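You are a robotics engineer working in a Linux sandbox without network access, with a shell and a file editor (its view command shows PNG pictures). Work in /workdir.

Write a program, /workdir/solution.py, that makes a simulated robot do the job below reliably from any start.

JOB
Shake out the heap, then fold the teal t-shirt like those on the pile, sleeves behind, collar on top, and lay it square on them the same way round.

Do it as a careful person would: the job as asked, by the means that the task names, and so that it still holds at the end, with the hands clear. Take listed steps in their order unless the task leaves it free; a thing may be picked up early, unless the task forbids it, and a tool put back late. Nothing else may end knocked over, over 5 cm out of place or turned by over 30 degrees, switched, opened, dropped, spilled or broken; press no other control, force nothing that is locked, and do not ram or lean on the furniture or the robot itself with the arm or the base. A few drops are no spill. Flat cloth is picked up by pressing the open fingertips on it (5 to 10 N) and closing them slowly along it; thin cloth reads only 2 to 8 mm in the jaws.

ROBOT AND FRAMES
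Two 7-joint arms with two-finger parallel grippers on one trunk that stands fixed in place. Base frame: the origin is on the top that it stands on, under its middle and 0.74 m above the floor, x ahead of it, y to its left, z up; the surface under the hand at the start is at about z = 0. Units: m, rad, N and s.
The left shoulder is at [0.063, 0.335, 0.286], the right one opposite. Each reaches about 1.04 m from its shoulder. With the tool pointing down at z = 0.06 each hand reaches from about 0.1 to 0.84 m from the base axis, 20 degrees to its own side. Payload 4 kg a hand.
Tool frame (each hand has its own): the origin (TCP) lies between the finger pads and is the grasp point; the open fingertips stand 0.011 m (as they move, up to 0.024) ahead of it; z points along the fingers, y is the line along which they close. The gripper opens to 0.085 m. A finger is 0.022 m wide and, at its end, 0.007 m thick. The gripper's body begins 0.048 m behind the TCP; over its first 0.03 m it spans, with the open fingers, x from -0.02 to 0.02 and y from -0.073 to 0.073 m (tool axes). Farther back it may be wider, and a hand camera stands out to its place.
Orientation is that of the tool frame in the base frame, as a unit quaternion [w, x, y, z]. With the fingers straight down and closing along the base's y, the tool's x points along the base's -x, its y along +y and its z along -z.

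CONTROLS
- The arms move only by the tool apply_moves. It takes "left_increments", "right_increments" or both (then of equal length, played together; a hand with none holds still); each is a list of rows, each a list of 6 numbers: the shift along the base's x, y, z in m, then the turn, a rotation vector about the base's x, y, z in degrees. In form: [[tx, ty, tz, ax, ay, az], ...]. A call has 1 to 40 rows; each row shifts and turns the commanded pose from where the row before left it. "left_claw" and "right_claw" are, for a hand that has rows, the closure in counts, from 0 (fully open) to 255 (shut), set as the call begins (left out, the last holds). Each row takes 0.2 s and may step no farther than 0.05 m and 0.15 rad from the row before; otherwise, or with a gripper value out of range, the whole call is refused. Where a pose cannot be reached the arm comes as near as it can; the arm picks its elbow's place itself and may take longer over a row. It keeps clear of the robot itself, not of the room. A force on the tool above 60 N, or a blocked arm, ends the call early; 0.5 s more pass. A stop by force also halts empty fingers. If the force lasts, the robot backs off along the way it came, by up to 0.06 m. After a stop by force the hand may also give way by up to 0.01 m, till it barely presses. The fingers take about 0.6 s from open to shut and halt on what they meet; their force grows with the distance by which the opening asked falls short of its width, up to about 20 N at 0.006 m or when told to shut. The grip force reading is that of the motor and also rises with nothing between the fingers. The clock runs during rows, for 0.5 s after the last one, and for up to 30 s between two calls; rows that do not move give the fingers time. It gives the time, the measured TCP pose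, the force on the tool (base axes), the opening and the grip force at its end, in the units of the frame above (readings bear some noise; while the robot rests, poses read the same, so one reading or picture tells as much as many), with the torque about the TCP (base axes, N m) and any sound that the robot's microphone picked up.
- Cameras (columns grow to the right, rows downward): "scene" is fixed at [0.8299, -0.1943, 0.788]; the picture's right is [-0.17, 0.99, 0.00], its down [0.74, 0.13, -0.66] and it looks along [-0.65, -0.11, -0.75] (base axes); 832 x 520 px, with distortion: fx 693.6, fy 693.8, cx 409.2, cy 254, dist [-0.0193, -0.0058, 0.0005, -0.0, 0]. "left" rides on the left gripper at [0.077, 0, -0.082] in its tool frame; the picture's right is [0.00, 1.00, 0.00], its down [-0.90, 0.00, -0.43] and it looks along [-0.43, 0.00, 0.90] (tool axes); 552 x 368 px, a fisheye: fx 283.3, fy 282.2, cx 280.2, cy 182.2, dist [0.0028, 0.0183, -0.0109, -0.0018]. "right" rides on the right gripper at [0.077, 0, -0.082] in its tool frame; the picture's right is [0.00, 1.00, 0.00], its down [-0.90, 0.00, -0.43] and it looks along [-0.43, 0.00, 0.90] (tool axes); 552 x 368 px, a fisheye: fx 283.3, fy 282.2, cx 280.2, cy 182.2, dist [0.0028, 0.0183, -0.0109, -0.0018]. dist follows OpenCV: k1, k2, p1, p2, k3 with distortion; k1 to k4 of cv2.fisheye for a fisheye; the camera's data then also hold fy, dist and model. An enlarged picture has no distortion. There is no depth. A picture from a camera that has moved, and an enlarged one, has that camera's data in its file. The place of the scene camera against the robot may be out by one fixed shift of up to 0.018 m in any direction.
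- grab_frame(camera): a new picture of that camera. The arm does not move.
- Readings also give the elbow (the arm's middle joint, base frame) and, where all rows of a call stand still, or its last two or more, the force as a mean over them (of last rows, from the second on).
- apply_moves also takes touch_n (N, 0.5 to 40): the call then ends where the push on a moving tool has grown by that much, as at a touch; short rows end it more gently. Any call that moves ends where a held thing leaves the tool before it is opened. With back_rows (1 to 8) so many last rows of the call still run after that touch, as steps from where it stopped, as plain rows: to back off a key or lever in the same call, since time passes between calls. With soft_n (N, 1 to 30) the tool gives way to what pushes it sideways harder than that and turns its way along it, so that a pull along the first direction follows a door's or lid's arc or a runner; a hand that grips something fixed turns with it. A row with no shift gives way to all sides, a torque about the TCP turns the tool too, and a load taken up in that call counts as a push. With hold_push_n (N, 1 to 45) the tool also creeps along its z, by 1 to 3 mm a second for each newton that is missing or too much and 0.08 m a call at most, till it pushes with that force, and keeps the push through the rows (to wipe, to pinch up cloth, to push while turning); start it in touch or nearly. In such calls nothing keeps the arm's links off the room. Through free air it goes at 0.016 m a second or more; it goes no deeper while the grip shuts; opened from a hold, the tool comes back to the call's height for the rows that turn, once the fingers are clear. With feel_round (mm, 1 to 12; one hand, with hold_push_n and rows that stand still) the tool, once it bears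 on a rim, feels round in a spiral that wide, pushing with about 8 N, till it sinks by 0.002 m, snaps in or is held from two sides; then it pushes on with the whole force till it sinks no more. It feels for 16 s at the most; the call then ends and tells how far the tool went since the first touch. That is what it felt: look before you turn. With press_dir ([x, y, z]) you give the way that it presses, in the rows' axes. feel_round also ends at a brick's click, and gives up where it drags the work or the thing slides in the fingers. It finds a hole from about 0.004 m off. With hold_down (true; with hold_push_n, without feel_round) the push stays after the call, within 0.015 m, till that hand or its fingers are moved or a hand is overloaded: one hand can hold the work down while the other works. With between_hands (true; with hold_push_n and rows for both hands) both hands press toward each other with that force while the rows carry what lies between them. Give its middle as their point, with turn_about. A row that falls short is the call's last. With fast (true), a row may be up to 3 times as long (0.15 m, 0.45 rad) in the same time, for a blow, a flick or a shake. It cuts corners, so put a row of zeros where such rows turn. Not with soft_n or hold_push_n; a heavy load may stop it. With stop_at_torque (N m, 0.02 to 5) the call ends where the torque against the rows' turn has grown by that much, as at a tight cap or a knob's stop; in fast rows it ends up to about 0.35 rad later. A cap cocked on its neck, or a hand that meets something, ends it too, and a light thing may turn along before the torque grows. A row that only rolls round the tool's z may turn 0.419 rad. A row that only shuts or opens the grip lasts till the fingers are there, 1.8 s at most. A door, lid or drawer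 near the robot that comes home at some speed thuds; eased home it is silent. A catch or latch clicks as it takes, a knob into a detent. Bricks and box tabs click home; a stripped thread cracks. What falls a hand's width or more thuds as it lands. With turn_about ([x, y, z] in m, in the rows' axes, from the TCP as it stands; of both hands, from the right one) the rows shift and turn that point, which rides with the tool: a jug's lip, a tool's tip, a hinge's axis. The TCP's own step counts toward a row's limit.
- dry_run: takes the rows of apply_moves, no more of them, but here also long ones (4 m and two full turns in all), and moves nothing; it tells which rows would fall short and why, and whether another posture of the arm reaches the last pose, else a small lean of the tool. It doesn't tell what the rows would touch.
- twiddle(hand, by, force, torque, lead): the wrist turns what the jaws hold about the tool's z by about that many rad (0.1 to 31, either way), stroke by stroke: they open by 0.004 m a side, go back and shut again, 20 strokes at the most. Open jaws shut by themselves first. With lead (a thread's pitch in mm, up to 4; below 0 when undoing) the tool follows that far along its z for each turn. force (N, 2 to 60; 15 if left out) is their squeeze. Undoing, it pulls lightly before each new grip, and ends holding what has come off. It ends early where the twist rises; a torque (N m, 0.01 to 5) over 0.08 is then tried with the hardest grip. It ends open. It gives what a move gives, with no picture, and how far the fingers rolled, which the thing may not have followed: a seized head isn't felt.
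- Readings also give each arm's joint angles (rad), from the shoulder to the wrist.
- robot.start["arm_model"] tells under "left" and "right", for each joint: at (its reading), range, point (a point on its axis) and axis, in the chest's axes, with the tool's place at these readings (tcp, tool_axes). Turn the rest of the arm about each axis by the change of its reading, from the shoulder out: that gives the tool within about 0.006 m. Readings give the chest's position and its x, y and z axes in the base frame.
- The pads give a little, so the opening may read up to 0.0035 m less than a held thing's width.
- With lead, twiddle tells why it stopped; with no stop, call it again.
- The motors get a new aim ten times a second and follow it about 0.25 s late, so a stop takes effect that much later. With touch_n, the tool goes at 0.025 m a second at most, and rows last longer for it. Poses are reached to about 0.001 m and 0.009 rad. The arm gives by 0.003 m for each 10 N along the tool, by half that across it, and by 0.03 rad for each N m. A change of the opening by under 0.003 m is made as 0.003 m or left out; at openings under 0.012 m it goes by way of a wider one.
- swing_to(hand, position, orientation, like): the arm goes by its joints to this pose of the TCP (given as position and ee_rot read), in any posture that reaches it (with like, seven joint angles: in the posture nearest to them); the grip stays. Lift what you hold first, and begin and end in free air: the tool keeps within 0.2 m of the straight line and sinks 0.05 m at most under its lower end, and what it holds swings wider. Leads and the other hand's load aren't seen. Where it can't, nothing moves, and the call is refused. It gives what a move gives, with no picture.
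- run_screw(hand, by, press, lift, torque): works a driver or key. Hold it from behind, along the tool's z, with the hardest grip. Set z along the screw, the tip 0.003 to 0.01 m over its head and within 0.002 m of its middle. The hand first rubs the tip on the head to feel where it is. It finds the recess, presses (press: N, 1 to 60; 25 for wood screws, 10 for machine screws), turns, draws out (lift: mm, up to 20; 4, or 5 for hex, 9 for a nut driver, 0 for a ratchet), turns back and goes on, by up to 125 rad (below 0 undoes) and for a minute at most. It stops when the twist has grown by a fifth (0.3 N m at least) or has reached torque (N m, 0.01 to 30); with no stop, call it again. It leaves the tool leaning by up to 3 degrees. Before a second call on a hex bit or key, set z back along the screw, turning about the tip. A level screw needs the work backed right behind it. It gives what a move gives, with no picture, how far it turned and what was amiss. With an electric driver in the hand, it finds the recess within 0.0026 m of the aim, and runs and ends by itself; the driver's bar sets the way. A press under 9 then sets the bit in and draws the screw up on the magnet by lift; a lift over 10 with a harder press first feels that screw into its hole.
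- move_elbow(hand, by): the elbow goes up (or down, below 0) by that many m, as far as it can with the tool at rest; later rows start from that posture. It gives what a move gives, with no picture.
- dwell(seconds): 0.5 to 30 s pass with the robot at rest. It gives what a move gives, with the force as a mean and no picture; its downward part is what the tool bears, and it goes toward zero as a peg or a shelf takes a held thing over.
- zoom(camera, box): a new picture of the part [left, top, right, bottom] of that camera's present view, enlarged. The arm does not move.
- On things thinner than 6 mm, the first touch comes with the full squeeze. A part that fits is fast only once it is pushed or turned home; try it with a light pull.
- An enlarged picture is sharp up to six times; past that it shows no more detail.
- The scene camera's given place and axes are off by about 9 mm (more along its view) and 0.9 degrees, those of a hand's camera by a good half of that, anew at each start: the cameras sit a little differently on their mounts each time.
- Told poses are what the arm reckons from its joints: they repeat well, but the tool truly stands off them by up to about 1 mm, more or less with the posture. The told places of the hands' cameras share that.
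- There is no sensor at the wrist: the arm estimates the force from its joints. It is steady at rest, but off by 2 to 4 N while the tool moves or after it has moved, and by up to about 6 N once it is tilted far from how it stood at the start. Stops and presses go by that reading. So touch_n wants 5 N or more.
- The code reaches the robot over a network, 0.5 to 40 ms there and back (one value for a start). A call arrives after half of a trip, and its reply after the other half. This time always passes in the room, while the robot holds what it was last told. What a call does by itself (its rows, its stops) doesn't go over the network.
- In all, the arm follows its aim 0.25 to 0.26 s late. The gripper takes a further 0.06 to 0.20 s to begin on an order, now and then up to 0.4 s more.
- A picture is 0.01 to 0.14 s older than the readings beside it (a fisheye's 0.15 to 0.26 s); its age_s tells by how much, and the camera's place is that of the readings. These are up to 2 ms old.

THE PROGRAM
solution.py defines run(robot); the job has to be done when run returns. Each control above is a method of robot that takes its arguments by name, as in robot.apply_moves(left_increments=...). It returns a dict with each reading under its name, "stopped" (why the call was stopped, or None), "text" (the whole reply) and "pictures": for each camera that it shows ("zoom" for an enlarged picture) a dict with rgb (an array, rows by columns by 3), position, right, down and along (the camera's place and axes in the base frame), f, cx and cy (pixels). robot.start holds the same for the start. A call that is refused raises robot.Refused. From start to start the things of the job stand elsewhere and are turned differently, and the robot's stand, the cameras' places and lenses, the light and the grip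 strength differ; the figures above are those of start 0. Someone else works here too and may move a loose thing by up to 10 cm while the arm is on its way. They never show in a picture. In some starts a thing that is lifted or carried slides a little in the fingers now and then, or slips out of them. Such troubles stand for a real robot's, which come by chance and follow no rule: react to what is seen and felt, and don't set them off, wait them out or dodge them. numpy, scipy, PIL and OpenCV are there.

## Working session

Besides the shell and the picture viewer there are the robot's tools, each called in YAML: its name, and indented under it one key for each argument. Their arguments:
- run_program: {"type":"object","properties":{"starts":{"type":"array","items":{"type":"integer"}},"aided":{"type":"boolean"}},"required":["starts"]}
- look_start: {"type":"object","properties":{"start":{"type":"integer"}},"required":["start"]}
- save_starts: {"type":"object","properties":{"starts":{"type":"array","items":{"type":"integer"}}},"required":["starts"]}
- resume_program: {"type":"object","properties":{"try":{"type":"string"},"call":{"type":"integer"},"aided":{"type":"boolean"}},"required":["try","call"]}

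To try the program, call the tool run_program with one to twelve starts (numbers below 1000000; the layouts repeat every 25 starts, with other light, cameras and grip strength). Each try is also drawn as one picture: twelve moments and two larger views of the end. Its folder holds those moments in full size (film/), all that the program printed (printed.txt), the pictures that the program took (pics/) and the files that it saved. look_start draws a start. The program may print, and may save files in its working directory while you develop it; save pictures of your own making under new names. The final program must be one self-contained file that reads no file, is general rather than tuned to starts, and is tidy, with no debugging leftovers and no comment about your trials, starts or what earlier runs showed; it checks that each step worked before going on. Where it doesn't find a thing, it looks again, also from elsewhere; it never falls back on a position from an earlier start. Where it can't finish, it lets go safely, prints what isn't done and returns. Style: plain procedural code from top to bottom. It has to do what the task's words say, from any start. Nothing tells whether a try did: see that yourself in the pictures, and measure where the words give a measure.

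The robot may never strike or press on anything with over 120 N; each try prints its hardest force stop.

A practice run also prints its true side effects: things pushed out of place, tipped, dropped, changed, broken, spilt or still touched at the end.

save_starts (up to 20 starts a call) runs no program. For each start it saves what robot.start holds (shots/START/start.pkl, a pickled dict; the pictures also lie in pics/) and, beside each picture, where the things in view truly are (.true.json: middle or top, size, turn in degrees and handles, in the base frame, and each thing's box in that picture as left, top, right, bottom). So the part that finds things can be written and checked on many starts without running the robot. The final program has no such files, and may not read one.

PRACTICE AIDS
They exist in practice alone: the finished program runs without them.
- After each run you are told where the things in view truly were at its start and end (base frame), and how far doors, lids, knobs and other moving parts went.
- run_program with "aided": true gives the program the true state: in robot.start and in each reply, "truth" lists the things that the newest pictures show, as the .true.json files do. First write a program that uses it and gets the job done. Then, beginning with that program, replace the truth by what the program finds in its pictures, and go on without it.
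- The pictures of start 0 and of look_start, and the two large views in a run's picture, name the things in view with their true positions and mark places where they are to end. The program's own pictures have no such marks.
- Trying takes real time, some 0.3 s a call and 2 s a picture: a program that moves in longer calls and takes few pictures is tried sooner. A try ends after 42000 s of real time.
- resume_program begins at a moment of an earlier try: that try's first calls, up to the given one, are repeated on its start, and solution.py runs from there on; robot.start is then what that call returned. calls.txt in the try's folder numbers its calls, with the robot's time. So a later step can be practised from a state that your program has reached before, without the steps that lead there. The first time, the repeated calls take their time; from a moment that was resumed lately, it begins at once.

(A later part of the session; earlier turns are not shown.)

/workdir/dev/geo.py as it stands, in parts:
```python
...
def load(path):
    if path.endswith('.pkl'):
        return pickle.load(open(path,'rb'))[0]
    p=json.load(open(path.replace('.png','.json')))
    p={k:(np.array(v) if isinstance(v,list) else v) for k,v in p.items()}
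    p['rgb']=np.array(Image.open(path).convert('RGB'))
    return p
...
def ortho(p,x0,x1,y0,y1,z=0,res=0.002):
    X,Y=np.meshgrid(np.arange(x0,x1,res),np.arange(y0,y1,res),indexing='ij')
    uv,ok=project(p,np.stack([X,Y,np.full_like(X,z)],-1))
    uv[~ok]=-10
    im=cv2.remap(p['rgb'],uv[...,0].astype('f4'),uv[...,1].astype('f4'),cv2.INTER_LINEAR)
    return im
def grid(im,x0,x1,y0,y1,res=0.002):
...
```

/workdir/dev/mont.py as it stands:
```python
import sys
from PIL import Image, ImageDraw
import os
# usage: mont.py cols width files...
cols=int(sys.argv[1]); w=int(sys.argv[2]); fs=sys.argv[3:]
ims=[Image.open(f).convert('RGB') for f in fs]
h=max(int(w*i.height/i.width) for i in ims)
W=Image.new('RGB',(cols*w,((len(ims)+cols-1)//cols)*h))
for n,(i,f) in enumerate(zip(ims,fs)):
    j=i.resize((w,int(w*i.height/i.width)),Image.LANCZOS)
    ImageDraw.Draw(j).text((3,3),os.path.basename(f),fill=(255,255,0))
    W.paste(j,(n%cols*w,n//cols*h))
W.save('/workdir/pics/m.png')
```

run_program:
  starts: [0,1,4,5,7,8,9,10]
  aided: true

```text
start 0: the program ran to its end; ended at 52 s after 26 calls; force stops 0; side effects: tee pile was pushed out of place; picture: runs/006_start0/film.png
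truly, at the start (base frame, m): teal t-shirt middle [0.36, -0.294, 0.041], its own corners (two of the hem, then the upper outer ends) [[0.347, -0.199, 0.009], [0.382, -0.302, 0.001], [0.253, -0.208, 0.008], [0.424, -0.218, 0.001]], the middle of its top edge [0.325, -0.4, 0.004], 12% lying open; folded teal t-shirt middle [0.367, 0.128, 0.029], turned 93.0 degrees; folded teal t-shirt middle [0.352, 0.12, 0.009], turned 90.0 degrees
truly, at the end (base frame, m): teal t-shirt middle [0.311, -0.388, 0.005], its own corners (two of the hem, then the upper outer ends) [[0.15, -0.004, 0.046], [0.454, -0.292, 0.001], [0.107, -0.685, 0.012], [0.597, -0.258, -0.034]], the middle of its top edge [0.466, -0.604, 0.002], 63% lying open; folded teal t-shirt middle [0.32, 0.094, 0.029], turned 76.0 degrees; folded teal t-shirt middle [0.311, 0.092, 0.009], turned 75.0 degrees
08, 1.285, 2.855]
    right [0.3611, -0.27, 0.9988] F [2.0, -0.7, -2.1] gap 0.0035 17.1 q [0.34, -0.269, 0.508, 0.7, -0.733, 1.21, 0.405]
    T [[0.448, -0.311, 0.219], [0.358, -0.224, 0.451], [0.377, -0.26, 1.005], [0.377, -0.202, 0.304]] [0.475, -0.29, 0.64] 0.07 1.015
[569s t=38.2] two stop=None
    left [0.6598, -0.0605, 0.6201] F [-1.3, -3.3, -2.0] gap 0.0024 19.6 q [0.822, 0.354, 0.635, 1.045, -0.862, 0.834, 0.712]
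    right [0.6607, -0.6607, 0.6196] F [1.2, 0.7, 0.0] gap 0.0035 17.6 q [1.857, -0.599, 2.168, 0.792, -0.274, 1.103, 0.831]
[584s t=38.9] stretch stop=None
    left [0.6598, -0.0366, 0.6192] F [0.5, -2.8, 0.2] gap 0.0024 19.9 q [0.777, 0.326, 0.616, 1.082, -0.888, 0.848, 0.768]
    right [0.6611, -0.6839, 0.6208] F [-0.6, -0.8, -0.9] gap 0.0035 17.5 q [1.892, -0.656, 2.175, 0.677, -0.237, 1.173, 0.829]
[598s t=39.6] stretch stop=None
    left [0.6592, -0.011, 0.6192] F [-0.2, -2.0, -1.7] gap 0.0024 20.0 q [0.73, 0.298, 0.602, 1.119, -0.913, 0.866, 0.822]
    right [0.66, -0.7101, 0.6209] F [0.5, 0.3, 2.0] gap 0.0035 17.4 q [1.934, -0.721, 2.185, 0.534, -0.197, 1.257, 0.827]
    T [[0.664, -0.005, 0.59], [0.641, -0.265, 0.31], [0.679, -0.707, 0.617], [0.685, -0.212, 0.139]] [0.656, -0.561, 0.275] 0.14 0.645
[654s t=42.3] edge stop=None
    left [0.6209, -0.0095, 0.0818] F [0.8, -2.3, -2.7] gap 0.0024 19.6 q [0.726, 0.806, 0.408, 1.644, -1.164, 0.454, 1.274]
    right [0.6211, -0.711, 0.0804] F [-0.1, 1.0, 1.9] gap 0.0035 17.2 q [2.023, -0.981, 2.564, 1.358, 0.068, 0.588, 0.963]
    T [[0.614, 0.008, 0.059], [0.603, -0.27, -0.229], [0.634, -0.709, 0.066], [0.627, -0.224, -0.412]] [0.59, -0.569, -0.266] 0.15 0.107
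[746s t=45.5] laid stop=None
    left [0.1581, -0.0092, 0.0611] F [1.6, -1.4, 5.0] gap 0.0024 20.0 q [1.29, 0.461, 0.063, 2.402, -1.288, 0.086, 1.442]
    right [0.1598, -0.7087, 0.0399] F [-1.3, -0.9, 1.6] gap 0.0035 17.3 q [1.276, -0.71, 2.623, 2.023, 0.312, 0.543, 1.525]
[875s t=52.2] look stop=None
    left [0.3509, 0.1502, 0.401] F [-0.8, -2.0, -2.1] gap 0.0851 0.0 q [1.663, -0.527, 0.806, 1.902, 0.293, 1.1, 0.152]
    right [0.3595, -0.4189, 0.5196] F [-1.5, 0.4, 0.5] gap 0.0851 0.0 q [1.073, 0.497, 2.475, 1.415, -0.703, 1.972, 1.126]
    T [[0.15, -0.004, 0.046], [0.454, -0.292, 0.001], [0.107, -0.685, 0.012], [0.597, -0.258, -0.034]] [0.466, -0.604, 0.002] 0.63 0.058
    T [[0.15, -0.004, 0.046], [0.454, -0.292, 0.001], [0.107, -0.685, 0.012], [0.597, -0.258, -0.034]] [0.466, -0.604, 0.002] 0.63 0.058
wall 4099.489567756653

start 1: the program ran to its end; ended at 51 s after 26 calls; force stops 0; side effects: none; picture: runs/006_start1/film.png
truly, at the start (base frame, m): teal t-shirt middle [0.36, -0.294, 0.041], its own corners (two of the hem, then the upper outer ends) [[0.347, -0.199, 0.009], [0.382, -0.302, 0.001], [0.253, -0.208, 0.008], [0.424, -0.218, 0.001]], the middle of its top edge [0.325, -0.4, 0.004], 12% lying open; folded teal t-shirt middle [0.361, 0.111, 0.029], turned 91.0 degrees; folded teal t-shirt middle [0.344, 0.106, 0.009], turned 88.0 degrees
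truly, at the end (base frame, m): teal t-shirt middle [0.272, -0.366, 0.01], its own corners (two of the hem, then the upper outer ends) [[0.162, 0.023, 0.002], [0.302, -0.235, 0.001], [0.14, -0.721, 0.029], [0.511, -0.204, 0.001]], the middle of its top edge [0.425, -0.564, 0.002], 52% lying open; folded teal t-shirt middle [0.361, 0.111, 0.029], turned 91.0 degrees; folded teal t-shirt middle [0.344, 0.106, 0.009], turned 88.0 degrees
5, 1.264, 2.873]
    right [0.36, -0.2693, 0.9995] F [-1.5, 2.9, 2.9] gap 0.0036 28.0 q [0.34, -0.269, 0.504, 0.696, -0.73, 1.211, 0.394]
    T [[0.373, -0.37, 0.225], [0.337, -0.237, 0.456], [0.376, -0.259, 1.007], [0.339, -0.227, 0.305]] [0.475, -0.249, 0.64] 0.07 1.016
[606s t=38.0] two stop=None
    left [0.5296, -0.0598, 0.618] F [-0.6, 0.4, -0.1] gap 0.0029 37.4 q [0.827, 0.047, 0.229, 1.381, -0.298, 0.616, 0.319]
    right [0.531, -0.6593, 0.6204] F [-1.9, 2.4, 2.3] gap 0.0036 28.3 q [1.307, -0.473, 1.852, 1.119, -0.419, 1.126, 0.976]
[624s t=38.7] stretch stop=None
    left [0.5296, -0.0341, 0.6188] F [-0.9, 0.4, -0.3] gap 0.0029 36.8 q [0.787, 0.01, 0.244, 1.419, -0.377, 0.627, 0.415]
    right [0.5302, -0.6845, 0.6209] F [-2.0, 2.5, 1.9] gap 0.0036 28.3 q [1.367, -0.527, 1.887, 1.031, -0.367, 1.169, 0.96]
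[640s t=39.5] stretch stop=None
    left [0.5291, -0.0101, 0.6195] F [-0.7, 0.6, 0.1] gap 0.0029 36.1 q [0.756, -0.021, 0.267, 1.447, -0.445, 0.653, 0.499]
    right [0.5308, -0.7095, 0.6207] F [-2.2, 3.6, 2.1] gap 0.0036 28.4 q [1.426, -0.581, 1.916, 0.937, -0.318, 1.215, 0.949]
    T [[0.533, -0.017, 0.588], [0.488, -0.213, 0.417], [0.551, -0.705, 0.618], [0.519, -0.171, 0.177]] [0.522, -0.533, 0.292] 0.16 0.654
[681s t=41.2] edge stop=None
    left [0.5303, -0.0097, 0.42] F [-0.3, -0.4, 0.3] gap 0.0029 36.6 q [0.752, 0.134, 0.265, 1.646, -0.403, 0.635, 0.52]
    right [0.5293, -0.7107, 0.4203] F [-2.7, 1.9, 1.1] gap 0.0036 28.3 q [1.508, -0.588, 2.091, 1.264, -0.136, 1.059, 1.009]
    T [[0.527, -0.009, 0.387], [0.494, -0.221, 0.207], [0.547, -0.706, 0.41], [0.516, -0.176, 0.001]] [0.512, -0.537, 0.09] 0.17 0.448
[790s t=44.6] laid stop=None
    left [0.1608, -0.0081, 0.0591] F [0.9, 0.6, -1.4] gap 0.0029 36.1 q [1.185, 0.471, -0.073, 2.402, -0.485, 0.014, 0.635]
    right [0.1595, -0.7093, 0.0395] F [-1.7, 1.2, 0.9] gap 0.0036 27.9 q [1.211, -0.742, 2.519, 2.025, 0.456, 0.567, 1.384]
[887s t=50.8] look stop=None
    left [0.3497, 0.1494, 0.3996] F [-1.5, -0.5, 1.2] gap 0.0852 0.1 q [1.243, -0.361, 0.679, 1.904, -0.03, 1.058, 0.515]
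    right [0.3594, -0.4214, 0.5196] F [-1.0, -0.1, -0.5] gap 0.0847 0.1 q [0.96, 0.541, 2.487, 1.419, -0.763, 2.037, 1.204]
    T [[0.162, 0.023, 0.002], [0.302, -0.235, 0.001], [0.14, -0.721, 0.029], [0.511, -0.204, 0.001]] [0.425, -0.564, 0.002] 0.52 0.047
    T [[0.162, 0.023, 0.002], [0.302, -0.235, 0.001], [0.14, -0.721, 0.029], [0.511, -0.204, 0.001]] [0.425, -0.564, 0.002] 0.52 0.047
wall 4125.701445102692

start 4: the program ran to its end; ended at 49 s after 26 calls; force stops 0; side effects: none; picture: runs/006_start4/film.png
truly, at the start (base frame, m): teal t-shirt middle [0.36, -0.294, 0.041], its own corners (two of the hem, then the upper outer ends) [[0.347, -0.199, 0.009], [0.382, -0.302, 0.001], [0.253, -0.208, 0.008], [0.424, -0.218, 0.001]], the middle of its top edge [0.325, -0.4, 0.004], 12% lying open; folded teal t-shirt middle [0.366, 0.117, 0.029], turned 91.0 degrees; folded teal t-shirt middle [0.349, 0.112, 0.009], turned 89.0 degrees
truly, at the end (base frame, m): teal t-shirt middle [0.332, -0.366, -0.001], its own corners (two of the hem, then the upper outer ends) [[0.595, -0.146, -0.085], [0.601, -0.6, -0.076], [0.147, -0.692, 0.03], [0.161, -0.027, 0.005]], the middle of its top edge [0.294, -0.364, 0.007], 65% lying open; folded teal t-shirt middle [0.366, 0.117, 0.029], turned 91.0 degrees; folded teal t-shirt middle [0.349, 0.112, 0.009], turned 89.0 degrees
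838]
    right [0.3605, -0.27, 0.9998] F [-1.6, -1.0, -2.1] gap 0.0035 23.7 q [0.365, -0.271, 0.52, 0.696, -0.724, 1.21, 0.403]
    T [[0.458, -0.274, 0.23], [0.387, -0.239, 0.448], [0.368, -0.266, 1.006], [0.432, -0.235, 0.314]] [0.391, -0.33, 0.644] 0.06 1.015
[556s t=35.6] two stop=None
    left [0.6603, -0.1002, 0.6193] F [-0.2, -0.3, -2.1] gap 0.0025 24.2 q [0.862, 0.417, 0.648, 0.953, -0.829, 0.841, 0.618]
    right [0.6611, -0.6199, 0.6194] F [-2.0, -0.1, -2.0] gap 0.0035 23.6 q [1.808, -0.52, 2.115, 0.944, -0.291, 1.005, 0.801]
[573s t=36.4] stretch stop=None
    left [0.6601, -0.0754, 0.6194] F [1.6, -0.9, -1.1] gap 0.0025 23.8 q [0.829, 0.379, 0.63, 1.005, -0.843, 0.841, 0.667]
    right [0.6607, -0.6442, 0.6195] F [-1.9, -0.1, -2.0] gap 0.0035 23.8 q [1.829, -0.571, 2.121, 0.859, -0.257, 1.058, 0.805]
[593s t=37.3] stretch stop=None
    left [0.6603, -0.0506, 0.6198] F [-1.6, -2.0, 0.4] gap 0.0025 23.9 q [0.791, 0.347, 0.614, 1.047, -0.864, 0.85, 0.719]
    right [0.6607, -0.6703, 0.6193] F [-1.5, -0.1, -1.9] gap 0.0035 23.6 q [1.864, -0.618, 2.166, 0.759, -0.255, 1.121, 0.82]
    T [[0.687, -0.103, 0.104], [0.655, -0.553, 0.072], [0.672, -0.669, 0.618], [0.664, -0.055, 0.598]] [0.695, -0.345, 0.458] 0.16 0.64
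[663s t=40.4] edge stop=None
    left [0.6187, -0.0497, 0.0796] F [1.2, -1.9, -0.4] gap 0.0025 23.8 q [0.77, 0.838, 0.389, 1.567, -1.059, 0.45, 1.114]
    right [0.6195, -0.6704, 0.0805] F [-0.4, -0.1, 0.2] gap 0.0035 23.7 q [2.051, -0.932, 2.569, 1.477, 0.058, 0.503, 0.929]
    T [[0.627, -0.119, -0.453], [0.608, -0.571, -0.471], [0.629, -0.667, 0.073], [0.613, -0.044, 0.058]] [0.649, -0.354, -0.098] 0.16 0.091
[755s t=43.5] laid stop=None
    left [0.1608, -0.0488, 0.0608] F [1.1, -1.6, -2.2] gap 0.0025 24.3 q [1.463, 0.506, 0.234, 2.295, -1.044, 0.168, 1.145]
    right [0.1602, -0.6709, 0.0402] F [1.2, 0.4, -0.2] gap 0.0035 23.9 q [1.267, -0.667, 2.616, 2.147, 0.33, 0.459, 1.485]
[834s t=48.7] look stop=None
    left [0.3498, 0.15, 0.4004] F [0.7, -0.2, -0.5] gap 0.0853 0.0 q [1.648, -0.518, 0.799, 1.904, 0.284, 1.098, 0.157]
    right [0.3593, -0.4201, 0.5186] F [-1.4, -0.5, 0.2] gap 0.0853 0.1 q [1.018, 0.52, 2.489, 1.428, -0.742, 2.002, 1.175]
    T [[0.595, -0.146, -0.085], [0.601, -0.6, -0.076], [0.147, -0.692, 0.03], [0.161, -0.027, 0.005]] [0.294, -0.364, 0.007] 0.65 0.034
    T [[0.595, -0.146, -0.085], [0.601, -0.6, -0.076], [0.147, -0.692, 0.03], [0.161, -0.027, 0.005]] [0.294, -0.364, 0.007] 0.65 0.034
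wall 4056.835524559021

start 5: the program ran to its end; ended at 53 s after 26 calls; force stops 0; side effects: none; picture: runs/006_start5/film.png
truly, at the start (base frame, m): teal t-shirt middle [0.36, -0.294, 0.041], its own corners (two of the hem, then the upper outer ends) [[0.347, -0.199, 0.009], [0.382, -0.302, 0.001], [0.253, -0.208, 0.008], [0.424, -0.218, 0.001]], the middle of its top edge [0.325, -0.4, 0.004], 12% lying open; folded teal t-shirt middle [0.37, 0.116, 0.029], turned 91.0 degrees; folded teal t-shirt middle [0.353, 0.112, 0.009], turned 88.0 degrees
truly, at the end (base frame, m): teal t-shirt middle [0.3, -0.342, 0.008], its own corners (two of the hem, then the upper outer ends) [[0.534, -0.1, 0.002], [0.552, -0.515, 0.007], [0.151, -0.694, 0.033], [0.17, -0.02, 0.001]], the middle of its top edge [0.296, -0.361, 0.006], 61% lying open; folded teal t-shirt middle [0.37, 0.116, 0.029], turned 91.0 degrees; folded teal t-shirt middle [0.353, 0.112, 0.009], turned 88.0 degrees
.374, 1.143, 2.941]
    right [0.3606, -0.2711, 1.0009] F [-2.3, -0.7, -0.4] gap 0.0036 41.4 q [0.365, -0.264, 0.527, 0.679, -0.726, 1.222, 0.396]
    T [[0.409, -0.328, 0.223], [0.388, -0.243, 0.451], [0.365, -0.267, 1.013], [0.427, -0.249, 0.309]] [0.387, -0.342, 0.652] 0.06 1.018
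[642s t=40.2] two stop=None
    left [0.5296, -0.0995, 0.6191] F [-1.1, 0.7, -1.8] gap 0.0044 8.5 q [0.972, 0.106, 0.318, 1.316, -0.23, 0.609, 0.222]
    right [0.531, -0.6175, 0.62] F [-2.3, -2.1, -1.1] gap 0.0036 41.8 q [1.194, -0.387, 1.777, 1.243, -0.513, 1.077, 1.0]
[665s t=41.0] stretch stop=None
    left [0.5293, -0.0745, 0.6195] F [-0.9, 0.1, -1.2] gap 0.0044 8.5 q [0.929, 0.065, 0.312, 1.363, -0.286, 0.607, 0.298]
    right [0.53, -0.6442, 0.6204] F [-0.8, -3.5, -0.4] gap 0.0036 41.6 q [1.26, -0.442, 1.824, 1.169, -0.456, 1.105, 0.983]
[688s t=41.9] stretch stop=None
    left [0.5296, -0.0499, 0.6196] F [-1.1, -0.9, -0.8] gap 0.0044 8.8 q [0.89, 0.03, 0.321, 1.4, -0.351, 0.62, 0.375]
    right [0.5297, -0.6693, 0.6198] F [-3.4, -0.5, 0.0] gap 0.0036 41.7 q [1.326, -0.49, 1.876, 1.093, -0.415, 1.141, 0.977]
    T [[0.533, -0.069, 0.136], [0.531, -0.515, 0.09], [0.541, -0.666, 0.627], [0.538, -0.055, 0.588]] [0.557, -0.343, 0.456] 0.16 0.644
[721s t=43.3] edge stop=None
    left [0.5309, -0.0495, 0.4211] F [-0.9, -1.0, -0.4] gap 0.0044 8.7 q [0.876, 0.185, 0.318, 1.587, -0.339, 0.621, 0.396]
    right [0.5301, -0.6707, 0.4199] F [-2.6, -1.0, -0.1] gap 0.0036 41.7 q [1.468, -0.513, 2.058, 1.386, -0.197, 0.995, 1.011]
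    T [[0.538, -0.093, 0.002], [0.553, -0.515, 0.006], [0.543, -0.667, 0.424], [0.531, -0.047, 0.388]] [0.554, -0.348, 0.249] 0.16 0.443
[836s t=46.6] laid stop=None
    left [0.1584, -0.0497, 0.0585] F [-0.5, 1.1, 0.2] gap 0.0044 7.6 q [1.302, 0.51, 0.009, 2.286, -0.3, 0.089, 0.396]
    right [0.1607, -0.6682, 0.0411] F [-1.9, 0.4, -1.3] gap 0.0036 42.3 q [1.227, -0.681, 2.55, 2.152, 0.426, 0.478, 1.388]
[907s t=52.7] look stop=None
    left [0.3498, 0.1505, 0.4006] F [-1.0, 0.3, 0.4] gap 0.0848 0.0 q [1.134, -0.337, 0.621, 1.904, -0.086, 1.061, 0.579]
    right [0.3599, -0.4195, 0.5192] F [-1.2, -2.4, 1.1] gap 0.0848 0.0 q [0.944, 0.552, 2.496, 1.422, -0.778, 2.051, 1.213]
    T [[0.534, -0.1, 0.002], [0.552, -0.515, 0.007], [0.151, -0.694, 0.033], [0.17, -0.02, 0.001]] [0.296, -0.361, 0.006] 0.61 0.041
    T [[0.534, -0.1, 0.002], [0.552, -0.515, 0.007], [0.151, -0.694, 0.033], [0.17, -0.02, 0.001]] [0.296, -0.361, 0.006] 0.61 0.041
wall 4144.668325185776

start 7: the program ran to its end; ended at 58 s after 26 calls; force stops 0; side effects: none; picture: runs/006_start7/film.png
truly, at the start (base frame, m): teal t-shirt middle [0.36, -0.294, 0.041], its own corners (two of the hem, then the upper outer ends) [[0.347, -0.199, 0.009], [0.382, -0.302, 0.001], [0.253, -0.208, 0.008], [0.424, -0.218, 0.001]], the middle of its top edge [0.325, -0.4, 0.004], 12% lying open; folded teal t-shirt middle [0.364, 0.131, 0.029], turned 92.0 degrees; folded teal t-shirt middle [0.347, 0.126, 0.009], turned 89.0 degrees
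truly, at the end (base frame, m): teal t-shirt middle [0.302, -0.278, 0.006], its own corners (two of the hem, then the upper outer ends) [[0.537, -0.047, 0.008], [0.593, -0.424, -0.061], [0.136, -0.613, 0.027], [0.314, -0.065, 0.025]], the middle of its top edge [0.355, -0.323, 0.006], 59% lying open; folded teal t-shirt middle [0.364, 0.131, 0.029], turned 92.0 degrees; folded teal t-shirt middle [0.347, 0.126, 0.009], turned 89.0 degrees
   right [0.3605, -0.2699, 0.9988] F [-1.7, -0.8, -0.8] gap 0.0044 6.0 q [0.344, -0.269, 0.51, 0.696, -0.731, 1.213, 0.405]
    T [[0.419, -0.245, 0.226], [0.337, -0.288, 0.451], [0.373, -0.262, 1.005], [0.374, -0.238, 0.305]] [0.463, -0.278, 0.639] 0.06 1.015
[699s t=43.1] two stop=None
    left [0.6606, -0.1797, 0.6209] F [0.3, -3.6, -0.6] gap 0.0048 6.0 q [0.284, 0.733, -1.307, 0.693, -2.032, -0.946, 2.854]
    right [0.6611, -0.5402, 0.6201] F [-1.6, 0.2, -1.4] gap 0.0044 6.1 q [0.075, 0.403, 1.269, 1.157, -1.452, 1.393, 1.175]
[731s t=44.6] stretch stop=None
    left [0.6606, -0.1561, 0.6193] F [0.6, -3.0, -2.7] gap 0.0048 5.3 q [0.188, 0.712, -1.344, 0.78, -2.056, -0.922, 2.843]
    right [0.6608, -0.5653, 0.6205] F [-1.5, -0.4, -1.9] gap 0.0044 5.9 q [-0.04, 0.438, 1.225, 1.1, -1.496, 1.442, 1.178]
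[745s t=45.3] stretch stop=None
    left [0.6607, -0.1314, 0.6194] F [-0.7, -2.7, -1.1] gap 0.0048 5.6 q [0.096, 0.693, -1.386, 0.848, -2.082, -0.901, 2.847]
    right [0.6613, -0.5899, 0.6201] F [-3.2, -1.1, -1.3] gap 0.0044 5.7 q [-0.154, 0.478, 1.183, 1.031, -1.541, 1.485, 1.171]
    T [[0.628, -0.121, 0.216], [0.68, -0.15, 0.582], [0.677, -0.586, 0.618], [0.682, -0.123, 0.424]] [0.72, -0.295, 0.408] 0.15 0.644
[852s t=48.8] edge stop=None
    left [0.62, -0.1297, 0.0803] F [-2.3, -1.9, -2.5] gap 0.0048 5.6 q [0.229, 1.108, -0.92, 1.342, -1.868, -0.691, 2.436]
    right [0.6191, -0.59, 0.0798] F [-0.8, 0.0, -1.1] gap 0.0044 5.9 q [-0.019, 1.026, 1.072, 1.689, -1.592, 1.169, 1.861]
    T [[0.592, -0.096, -0.343], [0.618, -0.396, -0.443], [0.631, -0.587, 0.069], [0.609, -0.08, -0.117]] [0.63, -0.301, -0.151] 0.13 0.093
[954s t=51.9] laid stop=None
    left [0.161, -0.1297, 0.0602] F [0.9, -2.2, 0.5] gap 0.0048 5.3 q [0.693, 0.887, -1.014, 2.009, -1.815, -0.735, 2.03]
    right [0.1589, -0.5903, 0.0411] F [-2.5, 0.2, -1.7] gap 0.0044 5.5 q [-0.641, 0.777, 1.115, 2.414, -1.229, 0.916, 3.063]
[1022s t=57.8] look stop=None
    left [0.3493, 0.15, 0.399] F [-0.8, -2.4, -0.1] gap 0.0848 0.1 q [-0.911, 0.833, -2.34, 1.876, -2.361, -1.372, 2.761]
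    right [0.3605, -0.4191, 0.5199] F [-2.1, -0.3, -1.5] gap 0.0848 0.1 q [0.948, 0.548, 2.489, 1.415, -0.773, 2.051, 1.206]
    T [[0.537, -0.047, 0.008], [0.593, -0.424, -0.061], [0.136, -0.613, 0.027], [0.314, -0.065, 0.025]] [0.355, -0.323, 0.006] 0.59 0.039
    T [[0.537, -0.047, 0.008], [0.593, -0.424, -0.061], [0.136, -0.613, 0.027], [0.314, -0.065, 0.025]] [0.355, -0.323, 0.006] 0.59 0.039
wall 4244.08358836174

start 8: the program ran to its end; ended at 54 s after 26 calls; force stops 0; side effects: none; picture: runs/006_start8/film.png
truly, at the start (base frame, m): teal t-shirt middle [0.36, -0.294, 0.041], its own corners (two of the hem, then the upper outer ends) [[0.347, -0.199, 0.009], [0.382, -0.302, 0.001], [0.253, -0.208, 0.008], [0.424, -0.218, 0.001]], the middle of its top edge [0.325, -0.4, 0.004], 12% lying open; folded teal t-shirt middle [0.366, 0.119, 0.029], turned 90.0 degrees; folded teal t-shirt middle [0.349, 0.115, 0.009], turned 88.0 degrees
truly, at the end (base frame, m): teal t-shirt middle [0.204, -0.241, 0.02], its own corners (two of the hem, then the upper outer ends) [[0.396, -0.078, 0.004], [0.146, -0.115, 0.062], [0.142, -0.624, 0.021], [0.249, -0.034, 0.03]], the middle of its top edge [0.296, -0.287, 0.004], 30% lying open; folded teal t-shirt middle [0.366, 0.119, 0.029], turned 90.0 degrees; folded teal t-shirt middle [0.349, 0.115, 0.009], turned 88.0 degrees
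ight [0.3608, -0.2701, 0.9984] F [-2.9, -3.0, -0.9] gap 0.0039 32.8 q [0.349, -0.269, 0.513, 0.696, -0.73, 1.213, 0.398]
    T [[0.328, -0.332, 0.227], [0.375, -0.211, 0.457], [0.367, -0.266, 1.008], [0.406, -0.21, 0.313]] [0.442, -0.33, 0.651] 0.06 1.018
[711s t=40.6] two stop=None
    left [0.5297, -0.1805, 0.6188] F [-0.2, -1.1, -2.1] gap 0.0086 17.0 q [0.164, 0.497, -1.316, 1.11, -2.033, -0.878, 2.494]
    right [0.5296, -0.5402, 0.6204] F [-2.1, -2.0, 1.2] gap 0.0039 32.7 q [0.733, -0.117, 1.531, 1.422, -0.869, 1.129, 1.152]
[737s t=41.4] stretch stop=None
    left [0.5293, -0.1551, 0.6191] F [2.3, -2.3, -1.6] gap 0.0086 16.9 q [0.042, 0.468, -1.379, 1.175, -2.079, -0.845, 2.512]
    right [0.5297, -0.5645, 0.6206] F [-1.7, -2.7, 0.8] gap 0.0039 32.7 q [0.981, -0.211, 1.698, 1.37, -0.744, 1.094, 1.103]
[764s t=42.1] stretch stop=None
    left [0.5294, -0.131, 0.6195] F [1.1, -0.9, -3.1] gap 0.0086 16.7 q [-0.08, 0.449, -1.45, 1.227, -2.121, -0.819, 2.539]
    right [0.5302, -0.5895, 0.6206] F [-1.7, -1.3, 0.7] gap 0.0039 32.5 q [1.11, -0.286, 1.78, 1.311, -0.653, 1.089, 1.07]
    T [[0.547, -0.118, 0.302], [0.52, -0.121, 0.604], [0.541, -0.587, 0.625], [0.517, -0.058, 0.47]] [0.601, -0.255, 0.5] 0.15 0.664
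[840s t=43.8] edge stop=None
    left [0.5306, -0.1288, 0.4194] F [0.5, -0.9, -2.4] gap 0.0086 16.6 q [0.045, 0.602, -1.297, 1.395, -2.107, -0.899, 2.473]
    right [0.5293, -0.5908, 0.4201] F [-0.1, -1.5, -0.4] gap 0.0039 32.3 q [1.396, -0.333, 2.011, 1.587, -0.367, 0.911, 1.049]
    T [[0.521, -0.107, 0.09], [0.518, -0.116, 0.41], [0.541, -0.588, 0.421], [0.486, -0.049, 0.281]] [0.593, -0.262, 0.284] 0.15 0.458
[966s t=47.2] laid stop=None
    left [0.1591, -0.1307, 0.0601] F [-0.3, -1.6, 0.0] gap 0.0086 17.4 q [0.719, 0.876, -0.995, 2.005, -1.817, -0.735, 2.016]
    right [0.1599, -0.5886, 0.0397] F [-0.2, -0.1, -0.4] gap 0.0039 32.9 q [1.295, -0.579, 2.646, 2.405, 0.367, 0.269, 1.405]
[1071s t=53.5] look stop=None
    left [0.3496, 0.1505, 0.3999] F [1.3, -1.5, -1.3] gap 0.085 0.1 q [-0.904, 0.829, -2.335, 1.868, -2.365, -1.382, 2.772]
    right [0.3596, -0.4193, 0.5204] F [-0.1, -1.2, -0.7] gap 0.085 0.1 q [0.942, 0.552, 2.491, 1.414, -0.775, 2.054, 1.211]
    T [[0.396, -0.078, 0.004], [0.146, -0.115, 0.062], [0.142, -0.624, 0.021], [0.249, -0.034, 0.03]] [0.296, -0.287, 0.004] 0.3 0.086
    T [[0.396, -0.078, 0.004], [0.146, -0.115, 0.062], [0.142, -0.624, 0.021], [0.249, -0.034, 0.03]] [0.296, -0.287, 0.004] 0.3 0.086
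wall 4294.670194864273

start 9: the program ran to its end; ended at 59 s after 26 calls; force stops 0; side effects: none; picture: runs/006_start9/film.png
truly, at the start (base frame, m): teal t-shirt middle [0.36, -0.294, 0.041], its own corners (two of the hem, then the upper outer ends) [[0.347, -0.199, 0.009], [0.382, -0.302, 0.001], [0.253, -0.208, 0.008], [0.424, -0.218, 0.001]], the middle of its top edge [0.325, -0.4, 0.004], 12% lying open; folded teal t-shirt middle [0.369, 0.116, 0.029], turned 91.0 degrees; folded teal t-shirt middle [0.352, 0.111, 0.009], turned 88.0 degrees
truly, at the end (base frame, m): teal t-shirt middle [0.408, -0.359, 0.007], its own corners (two of the hem, then the upper outer ends) [[0.519, -0.003, 0.043], [0.25, -0.269, 0.007], [0.558, -0.715, 0.015], [0.226, -0.179, 0.001]], the middle of its top edge [0.235, -0.54, 0.002], 56% lying open; folded teal t-shirt middle [0.359, 0.121, 0.029], turned 88.0 degrees; folded teal t-shirt middle [0.342, 0.12, 0.009], turned 86.0 degrees
2, 0.141, 1.843, -2.705, 1.267, 2.882]
    right [0.3616, -0.2692, 0.9986] F [-4.0, 0.7, 1.0] gap 0.0043 4.5 q [0.354, -0.269, 0.511, 0.7, -0.726, 1.208, 0.407]
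    T [[0.37, -0.378, 0.225], [0.349, -0.238, 0.454], [0.372, -0.262, 1.004], [0.377, -0.258, 0.304]] [0.473, -0.289, 0.643] 0.06 1.014
[737s t=44.4] two stop=None
    left [0.3007, -0.0595, 0.6197] F [1.4, -1.0, 0.9] gap 0.0033 18.0 q [2.8, 0.628, 2.555, 1.665, -0.885, 0.979, 0.531]
    right [0.3001, -0.6603, 0.6199] F [-2.2, 2.0, 1.1] gap 0.0043 4.4 q [0.585, -0.66, 1.288, 1.269, -0.29, 1.386, 1.002]
[755s t=45.1] stretch stop=None
    left [0.3009, -0.035, 0.6203] F [1.4, -1.9, -2.0] gap 0.0033 18.2 q [2.772, 0.658, 2.646, 1.695, -0.955, 1.065, 0.63]
    right [0.3005, -0.6846, 0.6202] F [-3.7, 3.7, -0.2] gap 0.0043 4.0 q [0.672, -0.677, 1.356, 1.19, -0.26, 1.419, 1.004]
[775s t=45.9] stretch stop=None
    left [0.3005, -0.0109, 0.6196] F [0.7, -0.8, -1.2] gap 0.0033 18.5 q [2.752, 0.674, 2.728, 1.723, -0.995, 1.136, 0.709]
    right [0.3004, -0.7093, 0.6198] F [-3.1, 0.5, 2.2] gap 0.005 5.0 q [0.757, -0.702, 1.417, 1.103, -0.229, 1.457, 1.002]
    T [[0.31, -0.026, 0.585], [0.311, -0.259, 0.303], [0.314, -0.706, 0.618], [0.337, -0.165, 0.181]] [0.324, -0.525, 0.285] 0.12 0.651
[830s t=47.6] edge stop=None
    left [0.2, -0.0095, 0.42] F [1.7, 0.5, 0.0] gap 0.0033 18.0 q [2.56, 0.681, 2.288, 1.677, -0.677, 1.585, 0.424]
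    right [0.1994, -0.7099, 0.4206] F [-3.2, -0.5, 1.9] gap 0.005 4.9 q [0.724, -0.513, 1.606, 1.36, 0.202, 1.583, 1.122]
    T [[0.189, -0.003, 0.383], [0.181, -0.265, 0.086], [0.207, -0.708, 0.41], [0.224, -0.178, 0.001]] [0.185, -0.537, 0.075] 0.14 0.44
[910s t=50.8] laid stop=None
    left [0.552, -0.0102, 0.0634] F [0.6, -0.1, 6.4] gap 0.0033 18.6 q [0.99, 0.998, 0.935, 1.494, -1.159, 1.105, 1.662]
    right [0.5514, -0.7107, 0.0393] F [-2.3, 0.4, 0.7] gap 0.0043 4.6 q [1.976, -1.115, 2.285, 1.272, 0.73, 0.984, 0.648]
[1003s t=58.4] look stop=None
    left [0.3499, 0.1494, 0.3988] F [2.2, -0.4, 1.1] gap 0.0851 0.1 q [2.149, 0.422, 2.487, 1.916, -0.778, 1.499, 1.45]
    right [0.3602, -0.4198, 0.5197] F [-1.7, -2.1, 3.9] gap 0.0851 0.0 q [1.299, 0.407, 2.489, 1.419, -0.597, 1.859, 0.99]
    T [[0.519, -0.003, 0.043], [0.25, -0.269, 0.007], [0.558, -0.715, 0.015], [0.226, -0.179, 0.001]] [0.235, -0.54, 0.002] 0.56 0.045
    T [[0.519, -0.003, 0.043], [0.25, -0.269, 0.007], [0.558, -0.715, 0.015], [0.226, -0.179, 0.001]] [0.235, -0.54, 0.002] 0.56 0.045
wall 4228.246997356415

start 10: the program ran to its end; ended at 57 s after 26 calls; force stops 0; side effects: none; picture: runs/006_start10/film.png
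truly, at the start (base frame, m): teal t-shirt middle [0.36, -0.294, 0.041], its own corners (two of the hem, then the upper outer ends) [[0.347, -0.199, 0.009], [0.382, -0.302, 0.001], [0.253, -0.208, 0.008], [0.424, -0.218, 0.001]], the middle of its top edge [0.325, -0.4, 0.004], 12% lying open; folded teal t-shirt middle [0.37, 0.115, 0.029], turned 91.0 degrees; folded teal t-shirt middle [0.353, 0.11, 0.009], turned 89.0 degrees
truly, at the end (base frame, m): teal t-shirt middle [0.487, -0.241, 0.018], its own corners (two of the hem, then the upper outer ends) [[0.233, -0.051, 0.012], [0.556, -0.107, 0.043], [0.563, -0.596, 0.011], [0.472, -0.032, 0.015]], the middle of its top edge [0.448, -0.269, 0.002], 30% lying open; folded teal t-shirt middle [0.37, 0.115, 0.029], turned 91.0 degrees; folded teal t-shirt middle [0.353, 0.11, 0.009], turned 89.0 degrees
 -2.492, 0.798, 2.845]
    right [0.3607, -0.2703, 0.9981] F [-1.0, -1.5, 1.3] gap 0.0036 38.0 q [0.361, -0.272, 0.52, 0.707, -0.735, 1.208, 0.41]
    T [[0.426, -0.283, 0.224], [0.34, -0.228, 0.443], [0.376, -0.26, 1.004], [0.36, -0.228, 0.303]] [0.467, -0.249, 0.634] 0.06 1.015
[745s t=42.8] two stop=None
    left [0.2997, -0.1802, 0.6204] F [-0.4, -1.7, -0.6] gap 0.0071 14.9 q [2.368, 0.792, 2.306, 1.445, -1.159, 1.122, 0.422]
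    right [0.2995, -0.5408, 0.6201] F [-0.2, -1.8, 2.9] gap 0.0032 38.0 q [0.22, -0.656, 0.869, 1.553, -0.339, 1.253, 0.888]
[779s t=43.6] stretch stop=None
    left [0.2999, -0.1544, 0.6204] F [1.1, -1.6, -0.8] gap 0.0071 15.0 q [2.421, 0.775, 2.358, 1.503, -1.145, 1.121, 0.475]
    right [0.2993, -0.5648, 0.621] F [-1.9, -1.3, 2.5] gap 0.0032 38.1 q [0.29, -0.651, 0.953, 1.503, -0.325, 1.276, 0.913]
[810s t=44.4] stretch stop=None
    left [0.2997, -0.1305, 0.6208] F [0.7, -1.0, -1.2] gap 0.0071 15.5 q [2.47, 0.759, 2.414, 1.553, -1.134, 1.124, 0.524]
    right [0.2997, -0.5901, 0.6209] F [0.2, 0.4, 1.3] gap 0.0032 37.9 q [0.368, -0.651, 1.04, 1.447, -0.309, 1.302, 0.935]
    T [[0.295, -0.15, 0.266], [0.291, -0.121, 0.597], [0.319, -0.586, 0.616], [0.279, -0.072, 0.465]] [0.373, -0.254, 0.497] 0.16 0.661
[875s t=46.1] edge stop=None
    left [0.2004, -0.129, 0.4197] F [1.7, -1.8, 0.9] gap 0.0071 15.0 q [2.295, 0.738, 1.955, 1.384, -0.813, 1.623, 0.206]
    right [0.199, -0.5901, 0.4196] F [-0.3, -0.1, -0.2] gap 0.0032 38.1 q [0.215, -0.454, 1.068, 1.66, 0.098, 1.52, 1.025]
    T [[0.118, -0.067, 0.061], [0.183, -0.111, 0.411], [0.21, -0.587, 0.403], [0.147, -0.05, 0.299]] [0.235, -0.267, 0.26] 0.14 0.45
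[1015s t=50.1] laid stop=None
    left [0.5493, -0.1308, 0.06] F [0.9, -0.7, 0.8] gap 0.0071 15.0 q [1.124, 1.166, 1.08, 1.199, -1.26, 1.248, 1.363]
    right [0.5511, -0.5902, 0.0405] F [-0.7, -1.1, 1.5] gap 0.0032 38.3 q [2.11, -0.955, 2.389, 1.592, 0.689, 0.757, 0.405]
[1084s t=56.7] look stop=None
    left [0.3507, 0.1505, 0.3999] F [1.2, -0.5, 0.4] gap 0.0853 0.1 q [1.997, 0.478, 2.438, 1.906, -0.826, 1.59, 1.52]
    right [0.3601, -0.4197, 0.5187] F [0.6, -2.4, 1.0] gap 0.0848 0.0 q [1.447, 0.356, 2.515, 1.421, -0.529, 1.805, 0.908]
    T [[0.233, -0.051, 0.012], [0.556, -0.107, 0.043], [0.563, -0.596, 0.011], [0.472, -0.032, 0.015]] [0.448, -0.269, 0.002] 0.3 0.071
    T [[0.233, -0.051, 0.012], [0.556, -0.107, 0.043], [0.563, -0.596, 0.011], [0.472, -0.032, 0.015]] [0.448, -0.269, 0.002] 0.3 0.071
wall 4308.077411413193
```

```bash
cd /workdir; python3 dev/mont.py 3 600 $(for s in 0 1 4 5 7 8 9 10; do ls runs/006_start$s/pics/*_right.png | tail -1; done)
```

```text
(no output)
```

View /workdir/pics/m.png

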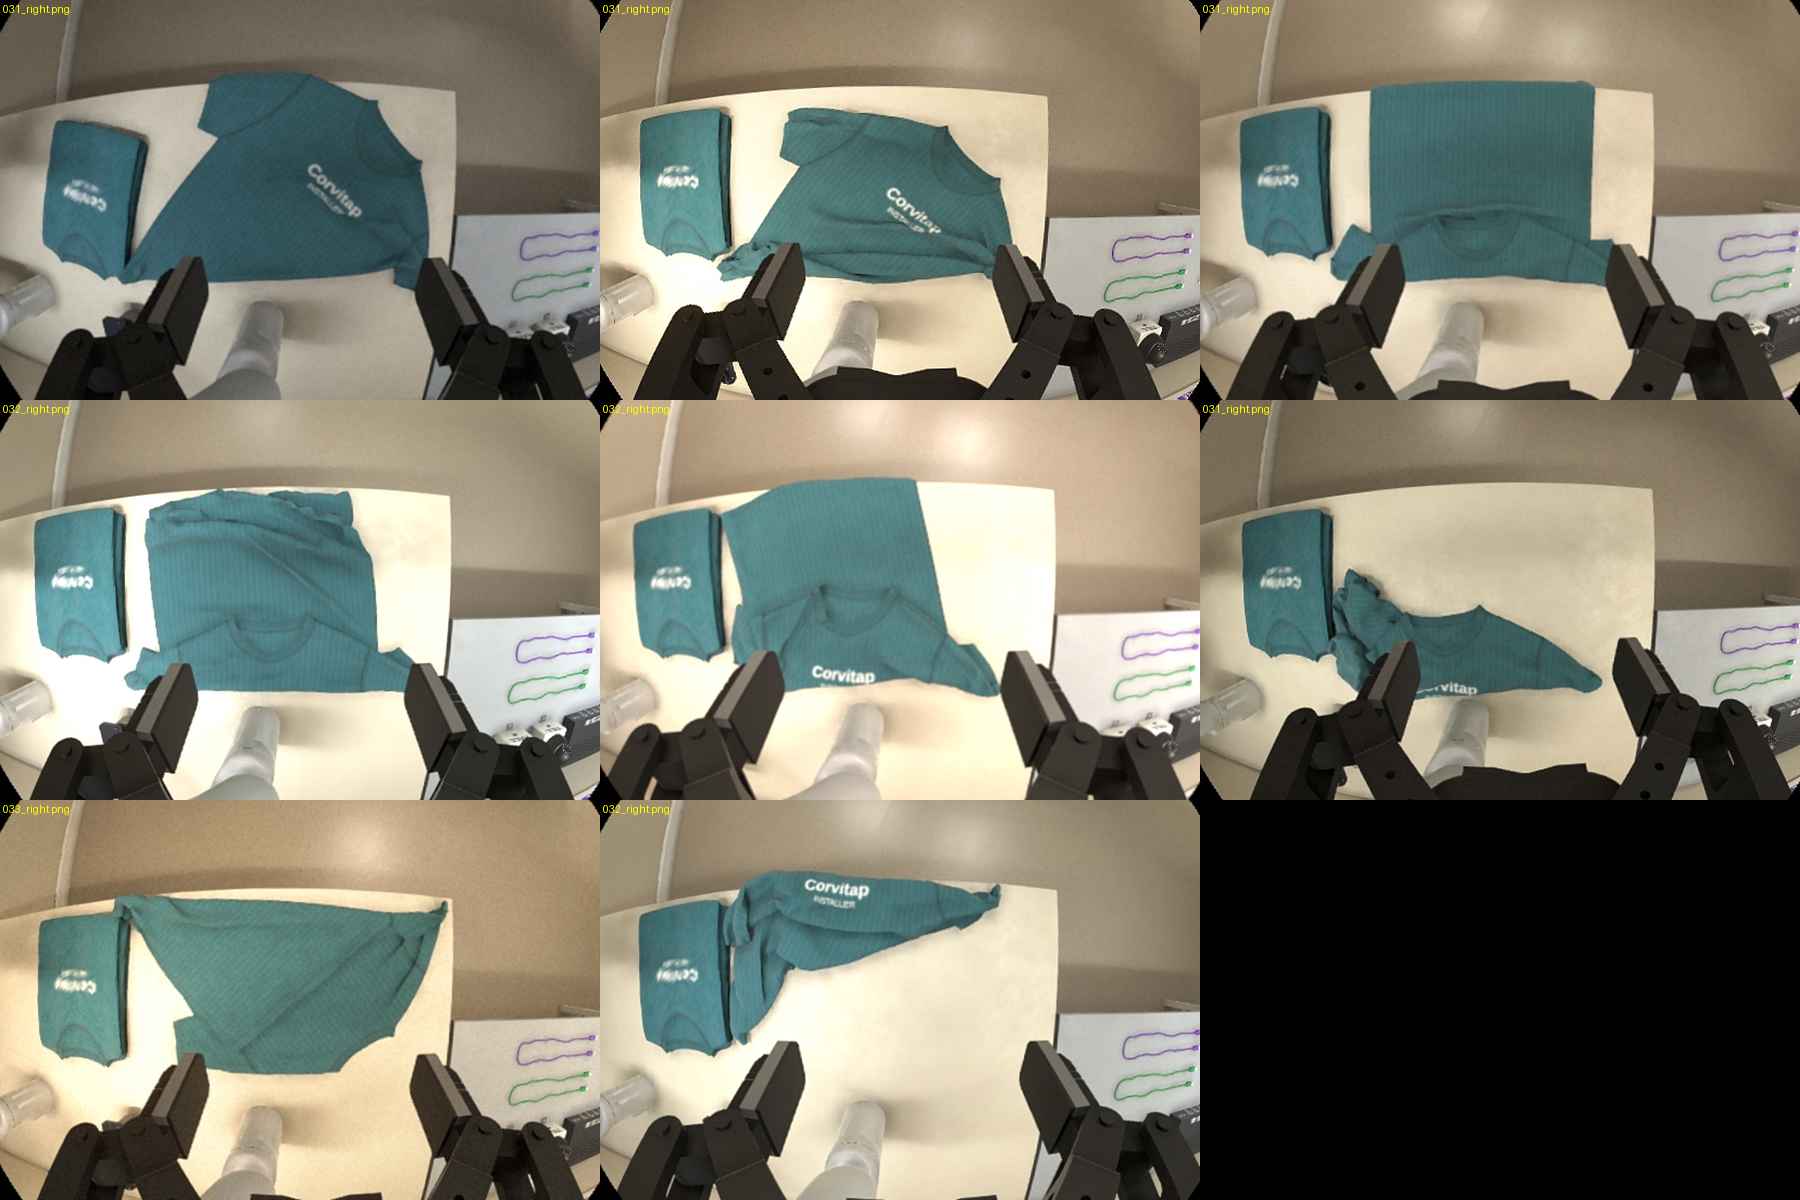

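```bash
cd /workdir/dev; python3 - <<'E'
from geo import *
import glob
b=(0.0,0.7,-0.8,0.1)
ims=[grid(ortho(load(sorted(glob.glob(f'../runs/006_start{s}/pics/*_right.png'))[-1]),*b,res=0.001,z=0.003),*b,res=0.001) for s in (0,4,7,9)]
Image.fromarray(np.vstack([np.hstack(ims[:2]),np.hstack(ims[2:])])).save('../pics/m.png')
E
```

```text
(no output)
```

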